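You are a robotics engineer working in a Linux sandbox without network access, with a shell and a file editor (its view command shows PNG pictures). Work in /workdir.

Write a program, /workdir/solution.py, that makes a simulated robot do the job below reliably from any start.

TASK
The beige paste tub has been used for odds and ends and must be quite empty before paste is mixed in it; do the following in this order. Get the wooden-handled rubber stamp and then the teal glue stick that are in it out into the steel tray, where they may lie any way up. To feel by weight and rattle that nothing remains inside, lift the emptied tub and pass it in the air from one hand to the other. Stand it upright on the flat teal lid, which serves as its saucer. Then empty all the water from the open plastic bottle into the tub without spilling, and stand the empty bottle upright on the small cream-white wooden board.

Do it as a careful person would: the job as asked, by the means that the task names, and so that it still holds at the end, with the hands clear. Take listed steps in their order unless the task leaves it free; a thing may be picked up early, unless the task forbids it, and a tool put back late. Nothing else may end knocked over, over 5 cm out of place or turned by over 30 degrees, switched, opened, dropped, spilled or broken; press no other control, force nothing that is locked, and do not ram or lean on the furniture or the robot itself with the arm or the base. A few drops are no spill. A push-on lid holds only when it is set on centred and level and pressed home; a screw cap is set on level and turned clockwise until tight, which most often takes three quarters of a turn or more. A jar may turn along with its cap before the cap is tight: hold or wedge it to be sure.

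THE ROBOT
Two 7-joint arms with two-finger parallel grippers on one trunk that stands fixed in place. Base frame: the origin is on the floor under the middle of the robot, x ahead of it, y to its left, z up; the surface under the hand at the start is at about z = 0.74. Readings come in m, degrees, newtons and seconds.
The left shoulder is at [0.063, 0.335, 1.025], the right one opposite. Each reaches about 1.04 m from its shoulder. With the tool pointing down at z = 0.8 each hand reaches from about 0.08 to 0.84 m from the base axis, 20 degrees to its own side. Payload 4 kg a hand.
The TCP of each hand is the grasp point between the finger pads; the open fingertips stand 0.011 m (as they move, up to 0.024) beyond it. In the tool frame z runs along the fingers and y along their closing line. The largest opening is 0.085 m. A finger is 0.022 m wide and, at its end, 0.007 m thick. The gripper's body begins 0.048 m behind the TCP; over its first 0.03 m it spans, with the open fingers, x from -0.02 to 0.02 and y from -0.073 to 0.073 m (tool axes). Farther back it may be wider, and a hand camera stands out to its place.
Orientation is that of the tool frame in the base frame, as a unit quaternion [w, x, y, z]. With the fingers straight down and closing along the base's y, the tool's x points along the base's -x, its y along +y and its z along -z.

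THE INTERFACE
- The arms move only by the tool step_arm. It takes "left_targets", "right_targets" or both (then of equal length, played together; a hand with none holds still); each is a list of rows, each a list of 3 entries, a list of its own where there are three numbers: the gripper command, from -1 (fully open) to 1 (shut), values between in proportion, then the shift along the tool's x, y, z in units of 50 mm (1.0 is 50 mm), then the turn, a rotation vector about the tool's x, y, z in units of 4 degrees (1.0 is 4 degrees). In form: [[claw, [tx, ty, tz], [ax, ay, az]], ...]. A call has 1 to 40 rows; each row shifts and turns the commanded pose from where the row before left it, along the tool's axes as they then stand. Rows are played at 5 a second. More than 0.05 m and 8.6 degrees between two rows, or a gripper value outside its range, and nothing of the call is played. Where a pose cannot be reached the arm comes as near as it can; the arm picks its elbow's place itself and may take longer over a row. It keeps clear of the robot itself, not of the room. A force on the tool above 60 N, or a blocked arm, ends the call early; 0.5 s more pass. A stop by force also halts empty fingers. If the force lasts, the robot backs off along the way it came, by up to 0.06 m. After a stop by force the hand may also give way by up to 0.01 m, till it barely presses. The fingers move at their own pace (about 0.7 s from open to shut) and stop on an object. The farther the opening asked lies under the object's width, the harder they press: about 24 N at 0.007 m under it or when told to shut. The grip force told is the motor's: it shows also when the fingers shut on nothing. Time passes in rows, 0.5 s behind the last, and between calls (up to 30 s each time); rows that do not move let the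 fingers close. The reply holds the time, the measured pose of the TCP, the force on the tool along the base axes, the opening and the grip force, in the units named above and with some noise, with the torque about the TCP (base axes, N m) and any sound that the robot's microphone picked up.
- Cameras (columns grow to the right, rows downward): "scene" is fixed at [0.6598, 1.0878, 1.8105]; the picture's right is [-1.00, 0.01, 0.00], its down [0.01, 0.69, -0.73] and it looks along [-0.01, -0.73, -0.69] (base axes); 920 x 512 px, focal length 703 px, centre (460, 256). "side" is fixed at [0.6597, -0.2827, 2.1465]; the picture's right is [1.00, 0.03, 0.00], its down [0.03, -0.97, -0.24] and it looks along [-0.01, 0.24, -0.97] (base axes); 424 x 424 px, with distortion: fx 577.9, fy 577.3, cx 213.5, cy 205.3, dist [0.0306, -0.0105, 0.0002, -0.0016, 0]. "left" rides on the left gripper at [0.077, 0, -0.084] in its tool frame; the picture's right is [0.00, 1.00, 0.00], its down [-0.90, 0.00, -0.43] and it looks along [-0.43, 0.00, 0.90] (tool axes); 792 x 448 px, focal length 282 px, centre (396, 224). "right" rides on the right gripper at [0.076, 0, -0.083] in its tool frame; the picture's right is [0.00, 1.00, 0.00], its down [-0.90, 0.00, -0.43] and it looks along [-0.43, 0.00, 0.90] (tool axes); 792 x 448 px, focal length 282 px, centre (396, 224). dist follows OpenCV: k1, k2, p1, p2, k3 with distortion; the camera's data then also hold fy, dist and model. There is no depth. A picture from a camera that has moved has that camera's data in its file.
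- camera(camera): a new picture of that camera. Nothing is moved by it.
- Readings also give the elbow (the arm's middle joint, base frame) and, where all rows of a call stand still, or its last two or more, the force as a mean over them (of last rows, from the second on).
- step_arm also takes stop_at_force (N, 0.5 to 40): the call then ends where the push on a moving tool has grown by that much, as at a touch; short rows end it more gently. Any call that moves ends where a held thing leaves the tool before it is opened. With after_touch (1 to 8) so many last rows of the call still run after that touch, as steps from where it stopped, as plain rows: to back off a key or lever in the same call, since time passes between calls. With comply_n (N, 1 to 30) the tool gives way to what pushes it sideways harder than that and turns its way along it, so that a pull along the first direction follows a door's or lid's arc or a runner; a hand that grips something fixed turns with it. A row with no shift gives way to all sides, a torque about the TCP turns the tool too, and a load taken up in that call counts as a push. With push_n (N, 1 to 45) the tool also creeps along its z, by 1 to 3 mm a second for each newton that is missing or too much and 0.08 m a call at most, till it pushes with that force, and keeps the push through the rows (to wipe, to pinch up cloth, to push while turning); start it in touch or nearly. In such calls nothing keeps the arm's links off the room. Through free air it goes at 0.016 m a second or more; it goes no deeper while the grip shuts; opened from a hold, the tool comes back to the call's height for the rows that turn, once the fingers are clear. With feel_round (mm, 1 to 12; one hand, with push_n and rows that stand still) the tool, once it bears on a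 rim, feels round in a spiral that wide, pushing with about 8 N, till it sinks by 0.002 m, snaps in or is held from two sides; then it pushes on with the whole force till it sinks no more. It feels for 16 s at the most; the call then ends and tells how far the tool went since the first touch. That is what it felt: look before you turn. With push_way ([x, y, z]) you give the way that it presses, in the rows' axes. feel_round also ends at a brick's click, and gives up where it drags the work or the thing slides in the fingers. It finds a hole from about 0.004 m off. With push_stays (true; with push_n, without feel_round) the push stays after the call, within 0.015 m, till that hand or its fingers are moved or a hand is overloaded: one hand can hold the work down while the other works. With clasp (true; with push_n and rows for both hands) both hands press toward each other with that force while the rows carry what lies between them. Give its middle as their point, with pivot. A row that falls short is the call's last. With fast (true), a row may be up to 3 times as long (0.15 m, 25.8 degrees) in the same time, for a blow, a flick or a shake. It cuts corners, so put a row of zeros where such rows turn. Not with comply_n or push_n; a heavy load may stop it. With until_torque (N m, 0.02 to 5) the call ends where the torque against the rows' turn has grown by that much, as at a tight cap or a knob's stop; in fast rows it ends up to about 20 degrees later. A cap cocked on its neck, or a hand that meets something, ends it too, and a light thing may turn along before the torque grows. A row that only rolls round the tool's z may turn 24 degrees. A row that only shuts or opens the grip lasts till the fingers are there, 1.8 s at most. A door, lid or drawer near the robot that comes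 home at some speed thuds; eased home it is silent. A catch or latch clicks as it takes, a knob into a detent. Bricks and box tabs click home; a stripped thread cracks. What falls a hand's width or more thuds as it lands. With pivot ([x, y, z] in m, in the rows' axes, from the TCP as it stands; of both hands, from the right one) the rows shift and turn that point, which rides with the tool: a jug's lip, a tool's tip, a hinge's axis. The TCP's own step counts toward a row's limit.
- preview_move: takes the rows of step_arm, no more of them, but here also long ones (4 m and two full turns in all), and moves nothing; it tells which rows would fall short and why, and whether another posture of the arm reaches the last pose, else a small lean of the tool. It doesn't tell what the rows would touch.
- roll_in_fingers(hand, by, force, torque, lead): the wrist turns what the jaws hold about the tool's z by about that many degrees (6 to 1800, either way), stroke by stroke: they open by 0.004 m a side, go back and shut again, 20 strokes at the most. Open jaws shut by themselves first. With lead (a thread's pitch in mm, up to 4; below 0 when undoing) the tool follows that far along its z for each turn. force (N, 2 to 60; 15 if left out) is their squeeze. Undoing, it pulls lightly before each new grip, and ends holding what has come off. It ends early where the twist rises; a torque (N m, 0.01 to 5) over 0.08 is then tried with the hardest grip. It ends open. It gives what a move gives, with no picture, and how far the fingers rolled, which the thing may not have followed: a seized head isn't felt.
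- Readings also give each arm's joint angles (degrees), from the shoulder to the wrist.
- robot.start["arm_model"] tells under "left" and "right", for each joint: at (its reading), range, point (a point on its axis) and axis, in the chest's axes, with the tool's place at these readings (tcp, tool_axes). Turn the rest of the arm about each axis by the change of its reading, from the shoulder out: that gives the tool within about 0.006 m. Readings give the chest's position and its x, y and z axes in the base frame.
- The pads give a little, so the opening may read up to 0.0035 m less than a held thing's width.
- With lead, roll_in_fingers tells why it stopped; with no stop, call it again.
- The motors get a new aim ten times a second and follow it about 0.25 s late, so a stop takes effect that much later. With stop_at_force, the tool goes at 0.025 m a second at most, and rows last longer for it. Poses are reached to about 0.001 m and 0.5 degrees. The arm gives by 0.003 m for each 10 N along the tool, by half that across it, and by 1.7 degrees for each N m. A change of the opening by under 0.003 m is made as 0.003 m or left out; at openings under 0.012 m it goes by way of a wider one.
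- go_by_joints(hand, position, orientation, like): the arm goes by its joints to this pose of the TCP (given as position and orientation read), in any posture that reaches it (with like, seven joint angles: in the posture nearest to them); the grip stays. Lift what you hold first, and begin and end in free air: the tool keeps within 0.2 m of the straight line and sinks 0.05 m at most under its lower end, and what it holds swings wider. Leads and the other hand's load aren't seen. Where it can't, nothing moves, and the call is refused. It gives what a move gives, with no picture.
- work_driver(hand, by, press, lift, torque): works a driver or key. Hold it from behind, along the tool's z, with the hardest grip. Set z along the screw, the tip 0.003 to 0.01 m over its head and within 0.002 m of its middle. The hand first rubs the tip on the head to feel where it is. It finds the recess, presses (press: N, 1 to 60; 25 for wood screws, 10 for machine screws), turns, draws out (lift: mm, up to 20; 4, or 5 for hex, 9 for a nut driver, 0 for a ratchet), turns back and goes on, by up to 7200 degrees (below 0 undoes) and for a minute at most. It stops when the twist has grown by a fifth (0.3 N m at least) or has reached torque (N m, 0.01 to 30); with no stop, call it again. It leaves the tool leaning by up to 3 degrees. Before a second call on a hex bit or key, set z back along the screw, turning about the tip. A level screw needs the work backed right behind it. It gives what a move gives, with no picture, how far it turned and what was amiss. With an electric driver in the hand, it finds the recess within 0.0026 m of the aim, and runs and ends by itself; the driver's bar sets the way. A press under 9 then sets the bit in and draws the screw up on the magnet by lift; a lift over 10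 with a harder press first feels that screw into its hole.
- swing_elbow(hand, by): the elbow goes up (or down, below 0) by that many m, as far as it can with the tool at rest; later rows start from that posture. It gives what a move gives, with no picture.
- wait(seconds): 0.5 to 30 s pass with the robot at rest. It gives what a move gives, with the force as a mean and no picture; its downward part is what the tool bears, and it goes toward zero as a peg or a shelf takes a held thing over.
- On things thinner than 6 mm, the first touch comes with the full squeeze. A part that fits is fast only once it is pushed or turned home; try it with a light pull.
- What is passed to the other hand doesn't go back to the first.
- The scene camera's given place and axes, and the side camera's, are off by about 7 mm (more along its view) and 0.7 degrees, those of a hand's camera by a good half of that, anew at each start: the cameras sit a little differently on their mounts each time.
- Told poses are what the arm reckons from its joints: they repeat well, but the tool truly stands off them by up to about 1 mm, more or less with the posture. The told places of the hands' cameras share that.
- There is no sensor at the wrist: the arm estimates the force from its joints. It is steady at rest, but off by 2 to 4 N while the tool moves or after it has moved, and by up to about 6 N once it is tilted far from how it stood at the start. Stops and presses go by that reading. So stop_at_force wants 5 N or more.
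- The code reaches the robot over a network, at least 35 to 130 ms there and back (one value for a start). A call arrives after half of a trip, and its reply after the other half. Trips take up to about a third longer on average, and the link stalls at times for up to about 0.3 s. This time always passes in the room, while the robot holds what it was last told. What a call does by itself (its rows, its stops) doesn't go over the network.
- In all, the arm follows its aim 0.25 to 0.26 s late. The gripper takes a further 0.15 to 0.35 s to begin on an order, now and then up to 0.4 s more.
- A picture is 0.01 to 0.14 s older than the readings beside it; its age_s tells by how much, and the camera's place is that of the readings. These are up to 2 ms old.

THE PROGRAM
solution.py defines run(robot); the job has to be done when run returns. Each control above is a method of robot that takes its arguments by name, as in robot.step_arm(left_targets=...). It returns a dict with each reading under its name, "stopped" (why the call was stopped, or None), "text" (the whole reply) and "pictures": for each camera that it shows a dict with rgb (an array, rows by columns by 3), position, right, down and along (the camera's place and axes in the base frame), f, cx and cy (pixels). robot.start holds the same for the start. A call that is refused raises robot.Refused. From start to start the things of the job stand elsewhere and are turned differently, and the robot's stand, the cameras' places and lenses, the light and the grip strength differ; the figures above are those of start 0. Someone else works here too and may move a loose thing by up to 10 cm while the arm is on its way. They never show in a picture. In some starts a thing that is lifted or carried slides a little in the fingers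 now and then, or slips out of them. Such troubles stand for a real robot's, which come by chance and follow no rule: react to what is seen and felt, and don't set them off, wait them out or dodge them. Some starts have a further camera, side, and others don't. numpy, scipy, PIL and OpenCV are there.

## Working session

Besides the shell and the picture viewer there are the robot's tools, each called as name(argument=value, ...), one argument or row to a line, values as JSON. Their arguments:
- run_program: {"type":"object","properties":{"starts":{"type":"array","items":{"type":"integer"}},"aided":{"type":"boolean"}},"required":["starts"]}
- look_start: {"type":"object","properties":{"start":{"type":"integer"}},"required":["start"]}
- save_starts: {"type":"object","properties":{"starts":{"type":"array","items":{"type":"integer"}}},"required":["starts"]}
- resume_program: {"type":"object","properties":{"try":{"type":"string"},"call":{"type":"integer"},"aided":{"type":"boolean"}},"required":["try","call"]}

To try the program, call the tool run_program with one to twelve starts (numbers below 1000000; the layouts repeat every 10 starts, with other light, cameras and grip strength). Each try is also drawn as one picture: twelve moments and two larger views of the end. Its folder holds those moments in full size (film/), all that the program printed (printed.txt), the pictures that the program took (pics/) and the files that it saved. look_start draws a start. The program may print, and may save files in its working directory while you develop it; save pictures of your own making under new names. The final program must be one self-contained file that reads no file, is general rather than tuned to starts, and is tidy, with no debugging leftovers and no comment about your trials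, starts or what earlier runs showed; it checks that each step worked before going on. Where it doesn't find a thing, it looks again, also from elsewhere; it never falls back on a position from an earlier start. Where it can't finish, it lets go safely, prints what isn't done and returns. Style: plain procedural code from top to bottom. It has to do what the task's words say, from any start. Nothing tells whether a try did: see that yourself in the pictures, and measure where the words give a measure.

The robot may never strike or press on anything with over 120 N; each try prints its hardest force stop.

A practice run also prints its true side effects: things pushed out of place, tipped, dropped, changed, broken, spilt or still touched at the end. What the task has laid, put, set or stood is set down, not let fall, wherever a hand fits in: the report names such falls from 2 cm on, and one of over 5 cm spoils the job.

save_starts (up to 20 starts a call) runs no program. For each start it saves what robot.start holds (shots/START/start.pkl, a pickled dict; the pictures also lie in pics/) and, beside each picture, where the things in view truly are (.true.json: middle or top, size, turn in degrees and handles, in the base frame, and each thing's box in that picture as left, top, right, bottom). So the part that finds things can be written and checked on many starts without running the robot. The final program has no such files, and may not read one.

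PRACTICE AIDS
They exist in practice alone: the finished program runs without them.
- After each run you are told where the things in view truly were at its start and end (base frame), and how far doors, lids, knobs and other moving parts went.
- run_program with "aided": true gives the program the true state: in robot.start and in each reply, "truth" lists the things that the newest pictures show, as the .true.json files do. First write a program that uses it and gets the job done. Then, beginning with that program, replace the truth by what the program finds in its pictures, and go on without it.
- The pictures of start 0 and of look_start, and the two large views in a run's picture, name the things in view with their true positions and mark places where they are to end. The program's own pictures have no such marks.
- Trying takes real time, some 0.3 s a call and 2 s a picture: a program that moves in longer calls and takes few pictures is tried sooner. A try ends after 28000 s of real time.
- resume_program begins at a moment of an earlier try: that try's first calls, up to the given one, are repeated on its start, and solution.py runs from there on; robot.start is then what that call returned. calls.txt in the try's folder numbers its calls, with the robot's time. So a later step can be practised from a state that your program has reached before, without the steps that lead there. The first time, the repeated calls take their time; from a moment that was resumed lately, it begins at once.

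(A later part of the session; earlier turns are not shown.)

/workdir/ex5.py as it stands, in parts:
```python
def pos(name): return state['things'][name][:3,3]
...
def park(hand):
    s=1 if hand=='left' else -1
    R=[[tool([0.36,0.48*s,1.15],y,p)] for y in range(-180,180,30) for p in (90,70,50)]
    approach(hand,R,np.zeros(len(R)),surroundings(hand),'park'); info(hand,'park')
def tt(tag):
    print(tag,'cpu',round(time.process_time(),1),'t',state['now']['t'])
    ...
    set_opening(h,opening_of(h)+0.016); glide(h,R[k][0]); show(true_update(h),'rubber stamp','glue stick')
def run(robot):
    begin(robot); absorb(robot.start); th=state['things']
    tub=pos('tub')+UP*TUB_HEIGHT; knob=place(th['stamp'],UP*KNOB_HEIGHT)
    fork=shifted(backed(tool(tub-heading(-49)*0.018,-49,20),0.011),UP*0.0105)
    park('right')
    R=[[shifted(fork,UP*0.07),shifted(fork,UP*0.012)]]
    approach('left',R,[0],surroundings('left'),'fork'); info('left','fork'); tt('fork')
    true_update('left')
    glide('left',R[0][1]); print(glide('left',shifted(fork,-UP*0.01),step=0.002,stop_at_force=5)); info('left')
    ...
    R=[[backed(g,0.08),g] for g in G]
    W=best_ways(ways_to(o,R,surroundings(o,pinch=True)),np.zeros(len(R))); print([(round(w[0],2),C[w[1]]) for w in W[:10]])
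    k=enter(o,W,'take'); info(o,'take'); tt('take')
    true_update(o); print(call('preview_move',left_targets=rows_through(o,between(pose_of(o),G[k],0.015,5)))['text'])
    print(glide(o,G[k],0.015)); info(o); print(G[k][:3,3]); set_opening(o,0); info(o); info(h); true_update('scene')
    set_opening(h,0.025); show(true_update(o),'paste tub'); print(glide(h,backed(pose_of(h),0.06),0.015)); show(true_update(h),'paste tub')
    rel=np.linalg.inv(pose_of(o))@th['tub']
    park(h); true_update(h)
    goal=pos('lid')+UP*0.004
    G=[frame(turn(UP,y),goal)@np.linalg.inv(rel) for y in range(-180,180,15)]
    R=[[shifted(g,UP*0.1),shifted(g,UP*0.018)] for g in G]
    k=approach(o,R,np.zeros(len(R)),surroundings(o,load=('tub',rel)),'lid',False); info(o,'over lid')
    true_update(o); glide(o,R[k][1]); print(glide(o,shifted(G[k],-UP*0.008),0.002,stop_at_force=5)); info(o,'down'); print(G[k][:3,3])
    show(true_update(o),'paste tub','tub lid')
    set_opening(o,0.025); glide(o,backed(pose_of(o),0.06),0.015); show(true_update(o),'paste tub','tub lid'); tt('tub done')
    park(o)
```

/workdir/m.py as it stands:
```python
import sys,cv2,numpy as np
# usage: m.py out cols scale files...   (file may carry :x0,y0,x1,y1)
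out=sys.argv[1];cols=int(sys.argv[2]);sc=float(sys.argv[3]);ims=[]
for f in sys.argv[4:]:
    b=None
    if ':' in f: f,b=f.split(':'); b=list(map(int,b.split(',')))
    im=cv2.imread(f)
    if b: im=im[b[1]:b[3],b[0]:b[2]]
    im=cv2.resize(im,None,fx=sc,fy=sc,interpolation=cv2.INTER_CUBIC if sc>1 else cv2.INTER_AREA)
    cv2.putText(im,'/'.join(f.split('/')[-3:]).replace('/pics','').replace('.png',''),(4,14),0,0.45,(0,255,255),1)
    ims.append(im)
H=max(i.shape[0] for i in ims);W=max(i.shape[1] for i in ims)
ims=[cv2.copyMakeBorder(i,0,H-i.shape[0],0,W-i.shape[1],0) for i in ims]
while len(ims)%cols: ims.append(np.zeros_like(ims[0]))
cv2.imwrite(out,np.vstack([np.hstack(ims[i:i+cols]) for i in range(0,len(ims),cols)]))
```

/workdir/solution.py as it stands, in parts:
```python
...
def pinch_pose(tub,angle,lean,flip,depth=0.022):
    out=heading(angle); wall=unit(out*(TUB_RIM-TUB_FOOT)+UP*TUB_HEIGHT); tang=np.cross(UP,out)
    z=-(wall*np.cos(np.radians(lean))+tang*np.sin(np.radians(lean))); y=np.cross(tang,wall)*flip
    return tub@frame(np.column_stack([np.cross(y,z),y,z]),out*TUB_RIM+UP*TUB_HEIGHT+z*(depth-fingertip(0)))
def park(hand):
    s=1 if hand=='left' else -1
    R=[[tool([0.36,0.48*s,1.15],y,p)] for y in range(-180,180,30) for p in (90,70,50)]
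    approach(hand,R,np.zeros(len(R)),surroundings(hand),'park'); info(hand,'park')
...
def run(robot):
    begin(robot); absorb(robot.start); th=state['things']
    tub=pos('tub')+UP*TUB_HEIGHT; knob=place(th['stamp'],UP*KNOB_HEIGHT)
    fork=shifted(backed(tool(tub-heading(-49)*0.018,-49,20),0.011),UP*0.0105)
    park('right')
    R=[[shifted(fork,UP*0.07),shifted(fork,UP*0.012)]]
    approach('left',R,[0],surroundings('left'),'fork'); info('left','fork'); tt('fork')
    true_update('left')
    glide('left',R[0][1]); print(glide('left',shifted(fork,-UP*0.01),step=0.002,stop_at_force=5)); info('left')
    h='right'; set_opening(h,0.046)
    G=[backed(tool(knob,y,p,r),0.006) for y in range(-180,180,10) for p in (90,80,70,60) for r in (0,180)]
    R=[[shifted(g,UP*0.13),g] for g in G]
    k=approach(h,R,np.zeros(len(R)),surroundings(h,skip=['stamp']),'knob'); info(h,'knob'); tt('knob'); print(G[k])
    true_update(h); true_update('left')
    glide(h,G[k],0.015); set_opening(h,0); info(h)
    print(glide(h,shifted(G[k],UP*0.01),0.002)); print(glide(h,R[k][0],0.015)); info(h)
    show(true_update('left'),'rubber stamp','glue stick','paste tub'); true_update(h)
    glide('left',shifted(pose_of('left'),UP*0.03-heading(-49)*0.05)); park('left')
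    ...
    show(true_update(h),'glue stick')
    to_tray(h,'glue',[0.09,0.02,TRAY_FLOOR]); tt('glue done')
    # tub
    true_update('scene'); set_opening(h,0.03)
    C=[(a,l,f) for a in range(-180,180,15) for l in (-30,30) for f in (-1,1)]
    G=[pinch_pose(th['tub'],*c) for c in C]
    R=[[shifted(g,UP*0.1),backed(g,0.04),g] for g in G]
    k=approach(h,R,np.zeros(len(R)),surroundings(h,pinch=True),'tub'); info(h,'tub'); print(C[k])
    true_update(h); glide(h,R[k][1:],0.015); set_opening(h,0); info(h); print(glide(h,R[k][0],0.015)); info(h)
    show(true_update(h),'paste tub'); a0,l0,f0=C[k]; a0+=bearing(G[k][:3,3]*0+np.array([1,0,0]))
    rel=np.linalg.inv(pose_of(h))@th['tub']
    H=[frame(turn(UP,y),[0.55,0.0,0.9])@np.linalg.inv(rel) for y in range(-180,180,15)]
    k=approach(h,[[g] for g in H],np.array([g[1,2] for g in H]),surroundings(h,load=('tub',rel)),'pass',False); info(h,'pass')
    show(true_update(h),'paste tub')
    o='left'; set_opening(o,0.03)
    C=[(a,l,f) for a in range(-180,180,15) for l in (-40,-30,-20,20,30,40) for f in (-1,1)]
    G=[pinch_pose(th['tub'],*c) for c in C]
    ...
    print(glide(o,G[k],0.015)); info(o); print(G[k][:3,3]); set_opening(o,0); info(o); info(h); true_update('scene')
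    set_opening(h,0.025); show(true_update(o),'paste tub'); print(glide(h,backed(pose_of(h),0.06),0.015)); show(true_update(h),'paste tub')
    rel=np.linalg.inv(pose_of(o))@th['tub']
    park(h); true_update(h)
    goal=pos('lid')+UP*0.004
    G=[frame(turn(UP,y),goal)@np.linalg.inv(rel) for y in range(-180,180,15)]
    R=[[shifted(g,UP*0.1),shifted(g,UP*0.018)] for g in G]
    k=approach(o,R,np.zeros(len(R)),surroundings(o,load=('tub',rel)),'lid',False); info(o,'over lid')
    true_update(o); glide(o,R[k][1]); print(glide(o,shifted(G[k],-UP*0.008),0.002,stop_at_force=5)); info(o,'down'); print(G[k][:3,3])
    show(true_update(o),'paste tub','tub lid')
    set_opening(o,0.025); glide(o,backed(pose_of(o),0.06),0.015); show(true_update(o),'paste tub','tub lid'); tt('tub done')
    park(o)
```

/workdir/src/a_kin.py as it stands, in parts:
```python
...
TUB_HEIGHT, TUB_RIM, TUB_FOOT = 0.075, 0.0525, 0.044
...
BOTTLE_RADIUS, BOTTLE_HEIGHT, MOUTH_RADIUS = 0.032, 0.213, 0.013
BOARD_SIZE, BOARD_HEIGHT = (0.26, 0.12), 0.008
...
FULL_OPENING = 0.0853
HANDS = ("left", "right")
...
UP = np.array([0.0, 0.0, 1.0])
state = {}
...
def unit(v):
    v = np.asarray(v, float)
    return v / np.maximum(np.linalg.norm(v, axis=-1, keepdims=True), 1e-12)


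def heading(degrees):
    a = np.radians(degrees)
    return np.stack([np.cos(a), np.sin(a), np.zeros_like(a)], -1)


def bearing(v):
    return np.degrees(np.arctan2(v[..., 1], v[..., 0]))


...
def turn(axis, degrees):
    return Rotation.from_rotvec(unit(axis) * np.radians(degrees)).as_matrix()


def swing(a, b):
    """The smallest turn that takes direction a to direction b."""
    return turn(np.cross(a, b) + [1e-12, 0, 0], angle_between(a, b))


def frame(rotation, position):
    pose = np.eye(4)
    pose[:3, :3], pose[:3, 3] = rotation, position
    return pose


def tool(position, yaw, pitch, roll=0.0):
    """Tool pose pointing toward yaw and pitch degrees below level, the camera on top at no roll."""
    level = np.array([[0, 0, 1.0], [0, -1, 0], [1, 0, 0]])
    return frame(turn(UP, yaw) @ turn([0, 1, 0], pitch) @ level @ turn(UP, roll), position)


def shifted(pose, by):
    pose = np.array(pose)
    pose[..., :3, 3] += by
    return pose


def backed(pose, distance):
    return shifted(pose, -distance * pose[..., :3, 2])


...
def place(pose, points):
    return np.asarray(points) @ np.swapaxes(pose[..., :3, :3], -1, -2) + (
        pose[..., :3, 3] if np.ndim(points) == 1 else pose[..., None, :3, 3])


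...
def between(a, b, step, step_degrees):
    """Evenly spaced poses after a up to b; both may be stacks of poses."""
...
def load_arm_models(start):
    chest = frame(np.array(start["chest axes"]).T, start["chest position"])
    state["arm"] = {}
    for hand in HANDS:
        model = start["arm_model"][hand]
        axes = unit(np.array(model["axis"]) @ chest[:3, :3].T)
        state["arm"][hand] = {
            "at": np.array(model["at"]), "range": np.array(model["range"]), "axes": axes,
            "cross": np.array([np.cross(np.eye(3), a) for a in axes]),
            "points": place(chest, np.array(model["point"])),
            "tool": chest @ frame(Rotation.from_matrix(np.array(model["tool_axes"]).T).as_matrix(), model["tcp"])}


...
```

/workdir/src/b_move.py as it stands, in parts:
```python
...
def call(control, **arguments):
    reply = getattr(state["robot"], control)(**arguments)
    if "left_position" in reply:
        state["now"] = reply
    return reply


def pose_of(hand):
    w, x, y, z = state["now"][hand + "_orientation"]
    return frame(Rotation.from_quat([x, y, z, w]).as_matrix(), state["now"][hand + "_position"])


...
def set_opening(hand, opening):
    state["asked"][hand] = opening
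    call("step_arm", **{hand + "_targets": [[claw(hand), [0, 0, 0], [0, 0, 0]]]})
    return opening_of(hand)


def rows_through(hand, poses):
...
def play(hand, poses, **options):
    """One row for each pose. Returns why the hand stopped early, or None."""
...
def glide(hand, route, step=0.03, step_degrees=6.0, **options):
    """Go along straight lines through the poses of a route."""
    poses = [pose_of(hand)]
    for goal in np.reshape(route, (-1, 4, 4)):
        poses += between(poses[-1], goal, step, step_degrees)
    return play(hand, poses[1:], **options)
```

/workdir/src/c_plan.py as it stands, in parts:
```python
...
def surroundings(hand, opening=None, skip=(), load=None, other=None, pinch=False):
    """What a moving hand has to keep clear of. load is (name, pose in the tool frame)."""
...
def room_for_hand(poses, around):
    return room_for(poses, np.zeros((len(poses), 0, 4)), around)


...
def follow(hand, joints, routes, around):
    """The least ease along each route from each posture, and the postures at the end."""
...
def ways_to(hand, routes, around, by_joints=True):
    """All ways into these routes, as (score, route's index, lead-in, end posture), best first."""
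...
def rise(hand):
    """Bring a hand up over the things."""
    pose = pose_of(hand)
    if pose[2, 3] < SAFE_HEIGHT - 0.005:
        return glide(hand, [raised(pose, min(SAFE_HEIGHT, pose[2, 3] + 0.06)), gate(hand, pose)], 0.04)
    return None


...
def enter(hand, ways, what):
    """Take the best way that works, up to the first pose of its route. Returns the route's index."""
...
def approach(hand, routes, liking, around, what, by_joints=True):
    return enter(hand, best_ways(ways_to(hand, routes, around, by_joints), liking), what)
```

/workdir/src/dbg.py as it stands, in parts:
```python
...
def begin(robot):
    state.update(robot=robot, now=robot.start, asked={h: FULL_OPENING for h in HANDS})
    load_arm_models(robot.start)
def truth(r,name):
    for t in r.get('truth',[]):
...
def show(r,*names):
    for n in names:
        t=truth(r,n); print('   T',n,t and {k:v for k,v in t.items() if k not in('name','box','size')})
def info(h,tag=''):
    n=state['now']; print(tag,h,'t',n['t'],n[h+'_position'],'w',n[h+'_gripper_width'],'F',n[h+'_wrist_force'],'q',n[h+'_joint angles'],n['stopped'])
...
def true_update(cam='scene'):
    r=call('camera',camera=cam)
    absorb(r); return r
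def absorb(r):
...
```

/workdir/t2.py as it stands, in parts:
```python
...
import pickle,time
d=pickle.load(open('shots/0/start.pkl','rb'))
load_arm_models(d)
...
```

View /workdir/v/a.png

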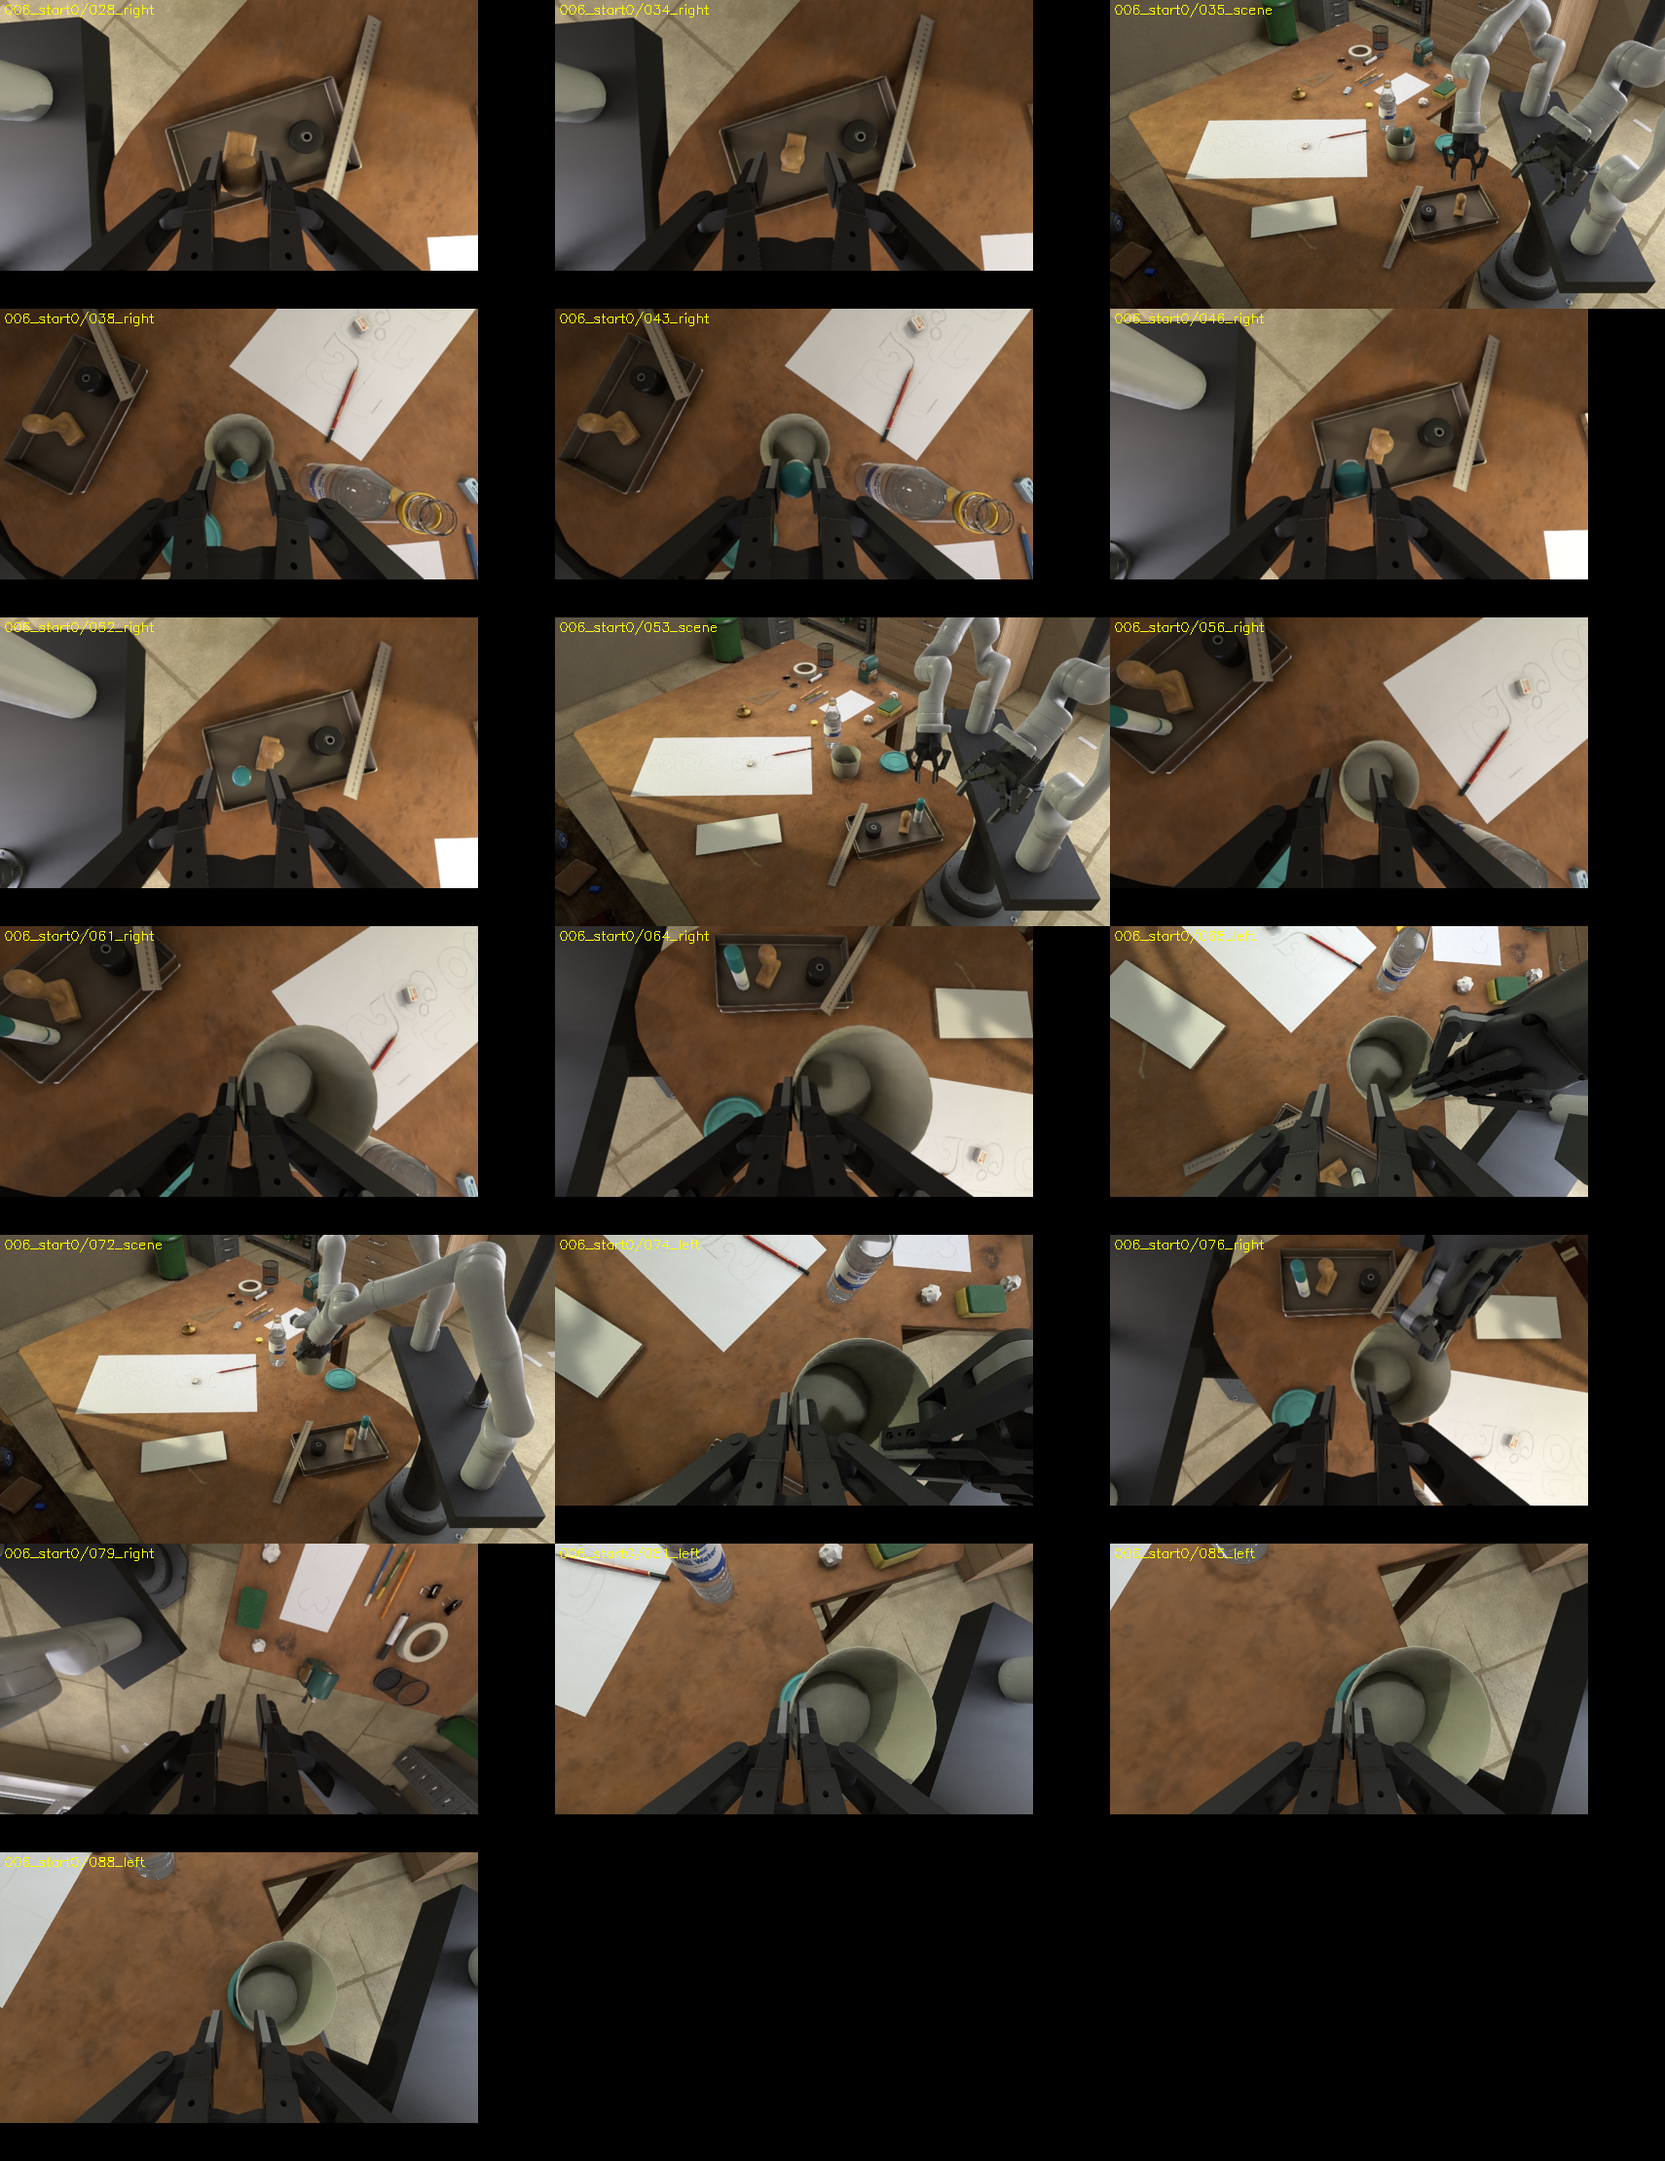

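```bash
cd /workdir; python3 - <<'E'
import pickle
d=pickle.load(open('shots/0/start.pkl','rb'))
s=open('src/dbg.py').read()
s=s.replace("    load_arm_models(robot.start)\n","    load_arm_models(robot.start if 'arm_model' in robot.start else ARM0)\n")
s+="ARM0="+repr({k:d[k] for k in('arm_model','chest position','chest axes')})+"\n"
open('src/dbg.py','w').write(s)
s=open('ex5.py').read().replace('def run(robot):','def first(robot):').replace("goal=pos('lid')+UP*0.004","goal=pos('lid')+UP*0.013")
open('ex5b.py','w').write(s)
E
cat > ex6.py <<'E'
GRIP_HEIGHT=0.1
def lip_height(tilt, lead):
    t=np.radians(tilt)
    h=np.linspace(0,BOTTLE_HEIGHT,72); r=np.interp(h,[0,0.14,0.19,BOTTLE_HEIGHT],[BOTTLE_RADIUS,BOTTLE_RADIUS,0.017,MOUTH_RADIUS])
    back=(BOTTLE_HEIGHT-h)*np.sin(t)-(r-MOUTH_RADIUS)*np.cos(t)+lead
    drop=(BOTTLE_HEIGHT-h)*np.cos(t)+(r-MOUTH_RADIUS)*np.sin(t)
    return max(0.016,(drop[back<TUB_RIM+0.012]).max()+0.012,drop.max()-0.05)
def pour_route(rim,held,yaw,axis_pitch,sense,tilts):
    # held: bottle in tool frame
    upright=swing(held[:3,2],UP); upright=turn(UP,yaw-bearing(upright[:,2]))@upright
    axis=turn(UP,yaw)@turn([0,1,0],axis_pitch)[:,0]; s2=np.sin(np.radians(axis_pitch))**2
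    out=[]
    for tilt in tilts:
        roll=np.degrees(np.arccos(np.clip((np.cos(np.radians(tilt))-s2)/(1-s2),-1,1)))
        R=turn(axis,sense*roll)@upright; a=R@held[:3,2]; way=unit(a*[1,1,0]); downhill=unit(-UP+a*a[2])
        lead=np.interp(tilt,[95,125],[0.014,0.004])
        mouth=rim-way*lead+UP*lip_height(tilt,lead)-downhill*MOUTH_RADIUS
        out.append(frame(R,mouth-R@place(held,UP*BOTTLE_HEIGHT)))
    return out
def second(robot):
    th=state['things']; h='right'; set_opening(h,FULL_OPENING); true_update('scene')
    rim=pos('tub')+UP*TUB_HEIGHT
    Y=list(range(-90,121,15)); G=[tool(pos('bottle')+UP*GRIP_HEIGHT,y,20) for y in Y]
    R=[[shifted(g,-heading(y)*0.09+UP*0.03),shifted(g,-heading(y)*0.05),g,shifted(g,UP*0.1)] for y,g in zip(Y,G)]
    W=ways_to(h,[r[:3] for r in R],surroundings(h,skip=['bottle'])); tt('ways'); print([(round(w[0],2),Y[w[1]],'joints' in w[2]) for w in W[:30]])
    held=np.linalg.inv(G[0])@frame(turn(UP,Y[0]),pos('bottle'))
    P=[(y,a,s) for y in range(-90,151,15) for a in (10,20) for s in (1,-1)]
    PR=np.array([pour_route(rim,held,*p,[15,35,55,70,85,100,115,135]) for p in P])
    ar=surroundings(h,0.064,load=('bottle',held)); ok=np.flatnonzero(np.min([room_for_hand(PR[:,j],ar) for j in range(8)],0)>0); print(len(ok),len(P))
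    res=[]
    for w in W[:16]:
        routes=np.concatenate([np.tile(R[w[1]][3],(len(ok),1,1,1)),PR[ok]],1)
        m,e=follow(h,np.tile(w[3],(len(ok),1)),routes,ar); res.append((w[0]+m.max(),)+w[1:]); print(Y[w[1]],round(w[0],2),[(round(m[j],2),P[ok[j]]) for j in np.argsort(-m)[:3]])
    tt('pour plan'); res.sort(key=lambda w:-w[0])
    k=enter(h,res,'bottle'); info(h,'pre'); true_update(h)
    glide(h,R[k][1:3],0.015); true_update(h); set_opening(h,0); info(h); print(state['now']['right_grasp_force'])
    print(glide(h,R[k][3],0.01)); info(h); show(true_update(h),'water bottle')
    W=ways_to(h,PR,ar,False); print([(round(w[0],2),P[w[1]]) for w in W[:8]])
    j=W[0][1]; print(glide(h,W[0][2]['glide'],0.02,4)); info(h)
    o='left'; 
    L=[[tool(rim-heading(y)*0.2+UP*0.06,y,0)] for y in range(-150,0,15)]
    try: approach(o,L,np.zeros(len(L)),surroundings(o),'watch')
    except Trouble as e: print(e)
    show(true_update(o),'water bottle')
    tilts=list(range(20,55,5))+list(np.arange(55,110,1.0))+list(range(110,136,2))
    poses=pour_route(rim,held,*P[j],tilts)
    for i in range(0,len(poses),7):
        print(play(h,poses[i:i+7])); info(h,str(tilts[min(i+6,len(tilts)-1)])); print(state['now'].get('sound'),[l for l in state['now']['text'].split('\n') if 'sound' in l]); r=true_update(o)
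        print([t for t in r['truth'] if t['name'] in('water bottle','paste tub')])
    call('wait',seconds=4); info(h); true_update(o)
    print(play(h,pour_route(rim,held,*P[j],range(130,10,-5)))); info(h); true_update(o)
    park(o)
    S=[(d,y) for d in (0,-0.03,0.03,-0.06,0.06,-0.08,0.08) for y in range(-30,91,10)]
    G=[frame(turn(UP,y),place(th['board'],np.array([d,0,BOARD_HEIGHT])))@np.linalg.inv(held) for d,y in S]
    R=[[shifted(g,UP*0.08),shifted(g,UP*0.008)] for g in G]
    k=approach(h,R,np.array([-5*abs(d) for d,y in S]),surroundings(h,load=('bottle',held)),'board',False); print(S[k]); info(h,'board')
    true_update(h); glide(h,R[k][1],0.015); print(glide(h,shifted(G[k],-UP*0.012),0.002,stop_at_force=5)); info(h,'down'); print(G[k][:3,3])
    set_opening(h,FULL_OPENING); glide(h,shifted(pose_of(h),-heading(S[k][1])*0.1+UP*0.03),0.015); show(true_update(h),'water bottle'); rise(h)
def run(robot):
    if robot.start['t']>1: begin(robot); state['asked']={'left':0.025,'right':0.025}; absorb(robot.start)
    else: first(robot)
    second(robot)
E
cat src/a_kin.py src/b_move.py src/c_plan.py src/dbg.py ex5b.py ex6.py > solution.py
```

```text
(no output)
```

resume_program(
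  try="runs/006_start0",
  call=74,
  aided=true,
)

```text
start 0: the program ran to its end; ended at 178 s after 46 calls; force stops 0; side effects: none; picture: runs/007_start0/film.png
truly, at the start (base frame, m): rubber stamp middle [0.623, -0.063, 0.791], turned -142.0 degrees; steel tray top [0.466, 0.218, 0.744], turned -166.0 degrees; glue stick middle [0.583, -0.095, 0.808], turned -139.0 degrees; paste tub middle [0.611, -0.071, 0.778], turned -140.0 degrees; tub lid middle [0.424, -0.108, 0.746], turned -142.0 degrees; water bottle middle [0.66, -0.219, 0.846], turned -131.0 degrees; primed board middle [0.958, 0.234, 0.744], turned -169.0 degrees; steel tray middle [0.466, 0.218, 0.753], turned -166.0 degrees
truly, at the end (base frame, m): rubber stamp middle [0.431, 0.211, 0.783], turned -104.0 degrees; steel tray top [0.466, 0.218, 0.744], turned -166.0 degrees; glue stick middle [0.384, 0.178, 0.792], turned -90.0 degrees; paste tub middle [0.424, -0.108, 0.791], turned -105.0 degrees; tub lid middle [0.424, -0.108, 0.746], turned -142.0 degrees; water bottle middle [0.883, 0.219, 0.854], turned -160.0 degrees; primed board middle [0.958, 0.234, 0.744], turned -169.0 degrees; ruler middle [0.611, 0.28, 0.764], turned -112.0 degrees; pot sharpener middle [0.532, 0.231, 0.76], turned -135.0 degrees; eraser middle [0.967, -0.102, 0.746], turned 71.0 degrees
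ttle', 'centre': [0.313, -0.112, 0.88], 'size': [0.064, 0.064, 0.213], 'yaw': -74.0, 'tilt': 103, 'foot_top_z': [0.812, 0.947]}]
None
110 right t 148.7 [0.3127, -0.1056, 0.896] w 0.0605 F [-0.2, -1.9, 1.9] q [-3.8, 48.2, 0.4, 116.2, -52.6, 79.3, 45.5] None
None []
[{'name': 'paste tub', 'centre': [0.424, -0.108, 0.791], 'size': [0.108, 0.105, 0.075], 'yaw': -105.0, 'tilt': 0, 'foot_top_z': [0.753, 0.828]}, {'name': 'water bottle', 'centre': [0.319, -0.105, 0.893], 'size': [0.064, 0.064, 0.213], 'yaw': -69.0, 'tilt': 110, 'foot_top_z': [0.814, 0.972]}]
None
124 right t 150.8 [0.3355, -0.0871, 0.9181] w 0.0605 F [-0.6, -2.8, 0.5] q [0.6, 46.3, 2.9, 112.0, -54.9, 83.9, 22.9] None
None []
[{'name': 'paste tub', 'centre': [0.424, -0.108, 0.791], 'size': [0.108, 0.105, 0.075], 'yaw': -105.0, 'tilt': 0, 'foot_top_z': [0.753, 0.828]}, {'name': 'water bottle', 'centre': [0.341, -0.087, 0.914], 'size': [0.064, 0.064, 0.213], 'yaw': -56.0, 'tilt': 124, 'foot_top_z': [0.819, 1.009]}]
None
134 right t 152.5 [0.3577, -0.0708, 0.9326] w 0.0605 F [-0.2, -2.7, 0.9] q [5.2, 45.7, 6.6, 107.8, -57.8, 87.9, 2.2] None
None []
[{'name': 'paste tub', 'centre': [0.424, -0.108, 0.791], 'size': [0.108, 0.105, 0.075], 'yaw': -105.0, 'tilt': 0, 'foot_top_z': [0.753, 0.828]}, {'name': 'water bottle', 'centre': [0.362, -0.072, 0.927], 'size': [0.064, 0.064, 0.213], 'yaw': -45.0, 'tilt': 134, 'foot_top_z': [0.826, 1.028]}]
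 right t 157.1 [0.3578, -0.0712, 0.9328] w 0.0605 F [0.5, -3.0, 0.6] q [5.1, 45.7, 6.5, 107.8, -57.7, 87.9, 2.2] None
None
 right t 162.8 [0.3743, -0.1335, 0.9457] w 0.0605 F [-0.1, -2.4, 1.7] q [-22.5, 48.5, -24.0, 102.7, -39.0, 79.1, 128.1] None
park left t 163.9 [0.3607, 0.4804, 1.1503] w 0.0248 F [-2.0, -0.4, -0.9] q [-25.8, -9.8, 9.6, 99.5, -10.3, 73.9, 36.8] None
(0.08, 40)
board right t 168.5 [0.8784, 0.2204, 0.9278] w 0.0605 F [0.0, -0.2, -0.3] q [23.0, 76.9, -33.2, 35.9, -112.3, -3.5, 145.2] None
stopped in row 8 (right hand): the force on the tool changed by as much as was asked; the commanded pose now lies on the row's line, as far along as the tool got
down right t 172.4 [0.8796, 0.2193, 0.8484] w 0.0605 F [0.7, -0.6, 2.9] q [29.2, 81.2, -8.2, 34.9, -128.5, 7.6, 140.0] stopped in row 8 (right hand): the force on the tool changed by as much as was asked; the commanded pose now lies on the row's line, as far along as the tool got
[0.8795 0.2187 0.848 ]
   T water bottle {'centre': [0.883, 0.219, 0.854], 'yaw': -160.0, 'tilt': 0, 'foot_top_z': [0.748, 0.961]}
```

```bash
cd /workdir; grep -v -e "^None" -e "^\[{" runs/007_start0/printed.txt | cut -c1-180 | sed -n '3,5p;20,40p'; P=runs/007_start0/pics; L=($(ls $P/*.png | grep -v 000_)); echo ${#L[@]}; python3 m.py v/a.png 3 0.62 ${L[@]: -22:1} ${L[@]: -20:3} ${L[@]: -15:7} ${L[@]: -5:5} | head
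```

```text
58 68
75 0.98 [(np.float64(1.0), (120, 20, 1)), (np.float64(0.91), (135, 20, 1)), (np.float64(0.83), (105, 10, 1))]
90 0.98 [(np.float64(1.0), (120, 20, 1)), (np.float64(0.92), (135, 20, 1)), (np.float64(0.83), (105, 10, 1))]
pour plan cpu 4.0 t 112.2
pre right t 118.9 [0.6367, -0.3056, 0.8697] w 0.0853 F [1.7, -1.7, 0.9] q [-37.9, 64.2, -20.0, 79.5, -54.0, 70.3, 135.8] None
 right t 123.0 [0.6595, -0.2195, 0.8387] w 0.0608 F [0.5, -1.6, 1.9] q [-30.6, 67.1, -22.4, 82.5, -60.5, 60.3, 140.1] None
23.3
 right t 125.8 [0.6607, -0.2193, 0.9396] w 0.0608 F [0.6, -2.0, -3.6] q [-30.8, 56.3, -23.3, 82.8, -58.9, 64.3, 129.2] None
   T water bottle {'centre': [0.662, -0.219, 0.947], 'yaw': -129.0, 'tilt': 0, 'foot_top_z': [0.84, 1.053]}
[(np.float64(0.96), (120, 20, 1)), (np.float64(0.9), (120, 20, 1)), (np.float64(0.89), (135, 20, 1)), (np.float64(0.8), (105, 10, 1)), (np.float64(0.74), (105, 10, 1)), (np.float64
 right t 129.9 [0.3743, -0.1337, 0.9441] w 0.0608 F [0.3, -2.8, -4.1] q [-23.2, 48.9, -25.1, 102.7, -38.4, 78.4, 127.7] None
the left hand finds no way to watch
   T water bottle {'centre': [0.376, -0.132, 0.951], 'yaw': -89.0, 'tilt': 15, 'foot_top_z': [0.837, 1.065]}
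50 right t 132.0 [0.3215, -0.1456, 0.8675] w 0.0605 F [1.9, -0.8, -1.9] q [-18.6, 54.2, -13.0, 112.5, -41.7, 72.4, 108.3] None
61.0 right t 134.0 [0.3107, -0.1443, 0.855] w 0.0605 F [0.4, -2.7, -3.5] q [-16.9, 55.2, -10.2, 114.6, -43.5, 71.3, 100.3] None
68.0 right t 136.1 [0.3046, -0.1414, 0.8464] w 0.0605 F [1.4, -1.6, -1.1] q [-15.5, 56.2, -8.6, 115.3, -44.6, 70.8, 95.2] None
75.0 right t 138.2 [0.3013, -0.138, 0.8513] w 0.0605 F [1.4, -1.5, -3.1] q [-14.0, 55.2, -7.0, 116.4, -45.9, 71.5, 88.2] None
82.0 right t 140.4 [0.2995, -0.134, 0.8567] w 0.0605 F [1.4, -2.3, -3.1] q [-11.9, 54.3, -4.7, 117.1, -47.6, 73.0, 81.9] None
89.0 right t 142.5 [0.2978, -0.1278, 0.8642] w 0.0605 F [0.5, -2.6, -2.2] q [-9.9, 52.8, -3.4, 117.6, -48.8, 74.1, 74.1] None
96.0 right t 144.6 [0.3001, -0.1209, 0.8713] w 0.0605 F [0.5, -3.1, -0.1] q [-8.0, 51.6, -2.1, 117.8, -50.2, 75.2, 65.5] None
103.0 right t 146.7 [0.306, -0.1135, 0.882] w 0.0605 F [1.1, -3.0, 0.4] q [-6.0, 50.1, -0.9, 117.1, -51.5, 77.1, 56.4] None
110 right t 148.7 [0.3127, -0.1056, 0.896] w 0.0605 F [-0.2, -1.9, 1.9] q [-3.8, 48.2, 0.4, 116.2, -52.6, 79.3, 45.5] None
124 right t 150.8 [0.3355, -0.0871, 0.9181] w 0.0605 F [-0.6, -2.8, 0.5] q [0.6, 46.3, 2.9, 112.0, -54.9, 83.9, 22.9] None
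134 right t 152.5 [0.3577, -0.0708, 0.9326] w 0.0605 F [-0.2, -2.7, 0.9] q [5.2, 45.7, 6.6, 107.8, -57.8, 87.9, 2.2] None
20
```

View /workdir/v/a.png

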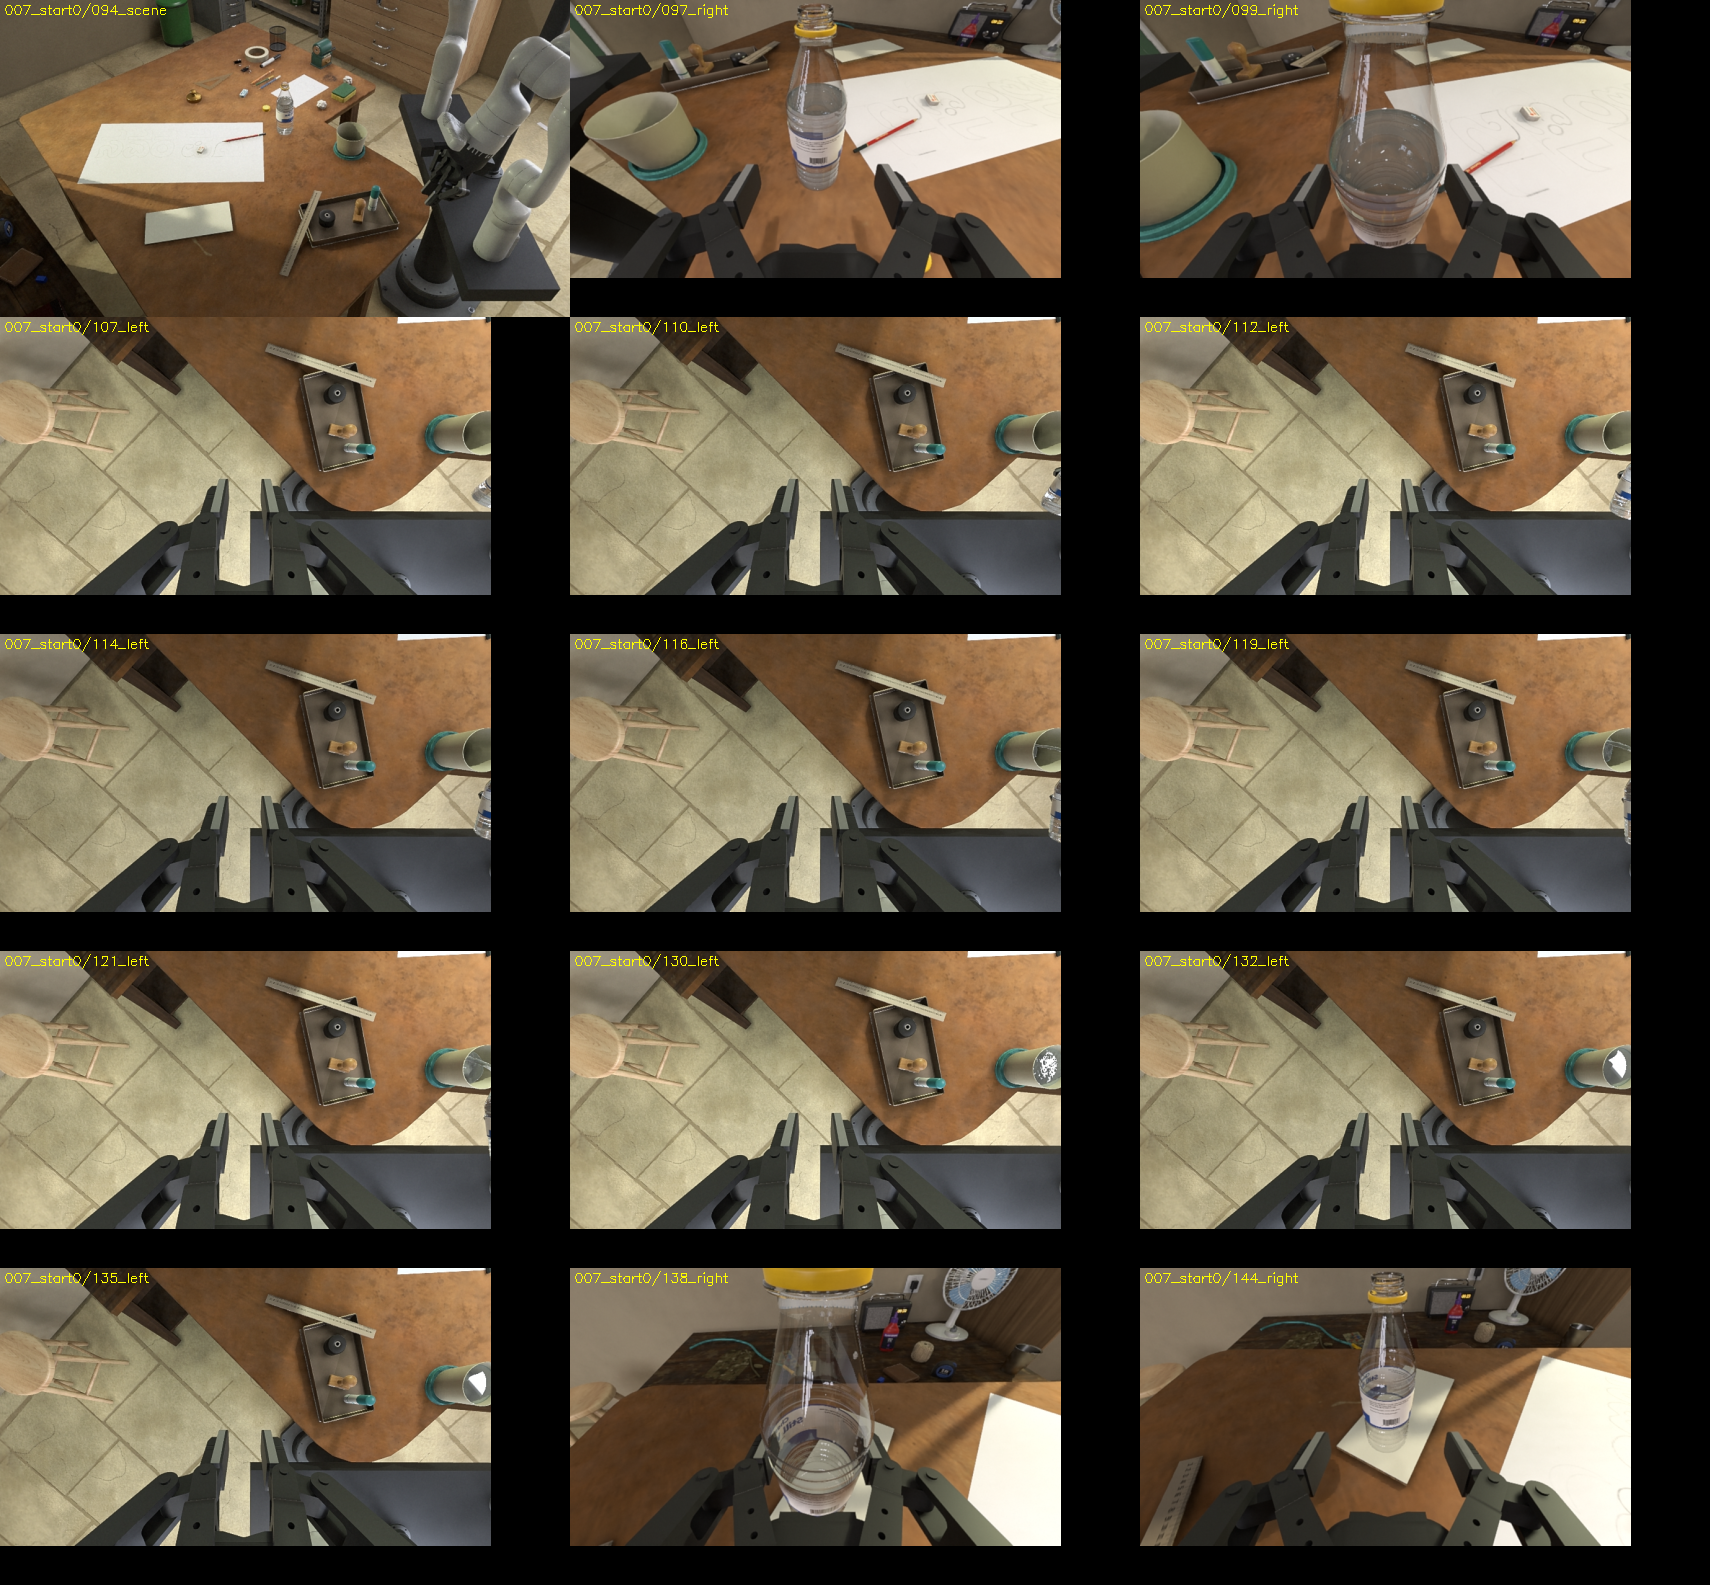

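```bash
cd /workdir; df -h . | tail -1; cat > src/log.py <<'E'


import pickle, time
LOG=[]
_call=call
def call(control, **arguments):
    r=_call(control, **arguments)
    e={'control':control,'args':{k:(len(v) if k.endswith('targets') else v) for k,v in arguments.items()},'stopped':r.get('stopped'),'truth':r.get('truth'),
       'now':{k:v for k,v in state['now'].items() if k not in('pictures','truth','arm_model')},'pictures':r.get('pictures'),'tag':state.get('tag'),
       'things':{k:np.array(v) for k,v in state.get('things',{}).items()}}
    LOG.append(e)
    if r.get('stopped') and 'as much as was asked' not in r['stopped']: print('STOPPED',len(LOG),state['now']['t'],r['stopped'])
    if 'left_position' in r:
        for k in r:
            if 'sound' in k or 'hear' in k: print('SOUND',len(LOG),r['t'],k,r[k])
    return r
def dump_log(robot):
    pickle.dump({'start':robot.start,'log':LOG,'calib':state.get('mount')},open('log.pkl','wb'))
E
cat > ex7.py <<'E'
def survey():
    state['asked']={h:0.0 for h in HANDS}
    for poses in ({'left':tool([0.42,0.22,1.1],90,90),'right':tool([0.42,-0.22,1.1],90,90)},{'left':tool([0.52,0.2,1.08],-10,50),'right':tool([0.5,-0.22,1.1],10,50)}):
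        rows={h:between(pose_of(h),poses[h],0.04,8) for h in HANDS}; n=max(map(len,rows.values()))
        call('step_arm',**{h+'_targets':rows_through(h,rows[h]+[rows[h][-1]]*(n+1-len(rows[h]))) for h in HANDS})
        for h in HANDS: info(h,'survey'); true_update(h)
    set_opening('left',FULL_OPENING)
def run(robot):
    try:
        begin(robot); absorb(robot.start); survey()
        first(robot); second(robot)
    except Trouble as e: print('TROUBLE',e)
    finally: dump_log(robot)
E
python3 - <<'E'
s=open('/workdir/ex5b.py').read().replace("    begin(robot); absorb(robot.start); th=state['things']","    th=state['things']")
s=s.replace("    true_update('left')\n    glide('left',R[0][1])","""    true_update('left')
    if np.linalg.norm(pos('tub')+UP*TUB_HEIGHT-tub)>0.004: print('TUB MOVED'); return first(robot)
    glide('left',R[0][1])""")
s=s.replace("    true_update(h); glide(h,R[k][1:],0.015); set_opening(h,0)","    true_update(h); G=pinch_pose(th['tub'],*C[k]); glide(h,[shifted(G,UP*0.1),backed(G,0.04),G],0.015); G=[G]*len(R); set_opening(h,0)")
s=s.replace("true_update(o); glide(o,R[k][1]); print","true_update(o); true_update('scene'); d=pos('lid')+UP*0.013-goal; R=shifted(np.array(R),d); G=shifted(np.array(G),d); glide(o,R[k]); print")
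s=s.replace("R=[[tool([0.36,0.48*s,1.15],y,p)] for y in range(-180,180,30) for p in (90,70,50)]","R=[[tool([0.4,0.45*s,1.12],y,p)] for y in range(-90,0,30) for p in (60,40) for y in [y*s]]")
open('/workdir/ex5b.py','w').write(s)
s=open('/workdir/ex6.py').read()
s=s[:s.index('def run(robot)')]
s=s.replace("    glide(h,R[k][1:3],0.015)","    d=pos('bottle')+UP*GRIP_HEIGHT-G[k][:3,3]; print('bottle moved',d); R=shifted(np.array(R),d); glide(h,R[k][:3],0.015)")
s=s.replace("for y in range(-150,0,15)]","for y in range(-150,0,15)]; L=[[tool(rim-heading(y)*d+UP*z,y,p)] for y in range(-150,0,15) for d,z,p in ((0.2,0.1,15),(0.2,0.2,30))]")
s=s.replace("range(0,len(poses),7)","range(0,len(poses),25)").replace("poses[i:i+7]","poses[i:i+25]").replace("        print([t for t in r['truth'] if t['name'] in('water bottle','paste tub')])\n","")
s=s.replace("tt('ways'); print([(round(w[0],2),Y[w[1]],'joints' in w[2]) for w in W[:30]])","").replace("; print(Y[w[1]],round(w[0],2),[(round(m[j],2),P[ok[j]]) for j in np.argsort(-m)[:3]])","")
s=s.replace("    k=enter(h,res,'bottle')","    print([(round(float(w[0]),2),Y[w[1]]) for w in res[:4]]); k=enter(h,res,'bottle')")
open('/workdir/ex6b.py','w').write(s)
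E
cat src/a_kin.py src/b_move.py src/c_plan.py src/dbg.py src/log.py ex5b.py ex6b.py ex7.py | grep -v "^#" > solution.py; sed -i 's/^    call(\x27camera\x27.*//' solution.py; python3 -m py_compile solution.py
```

```text
/dev/vda        252G  1.7G   80G   3% /
```

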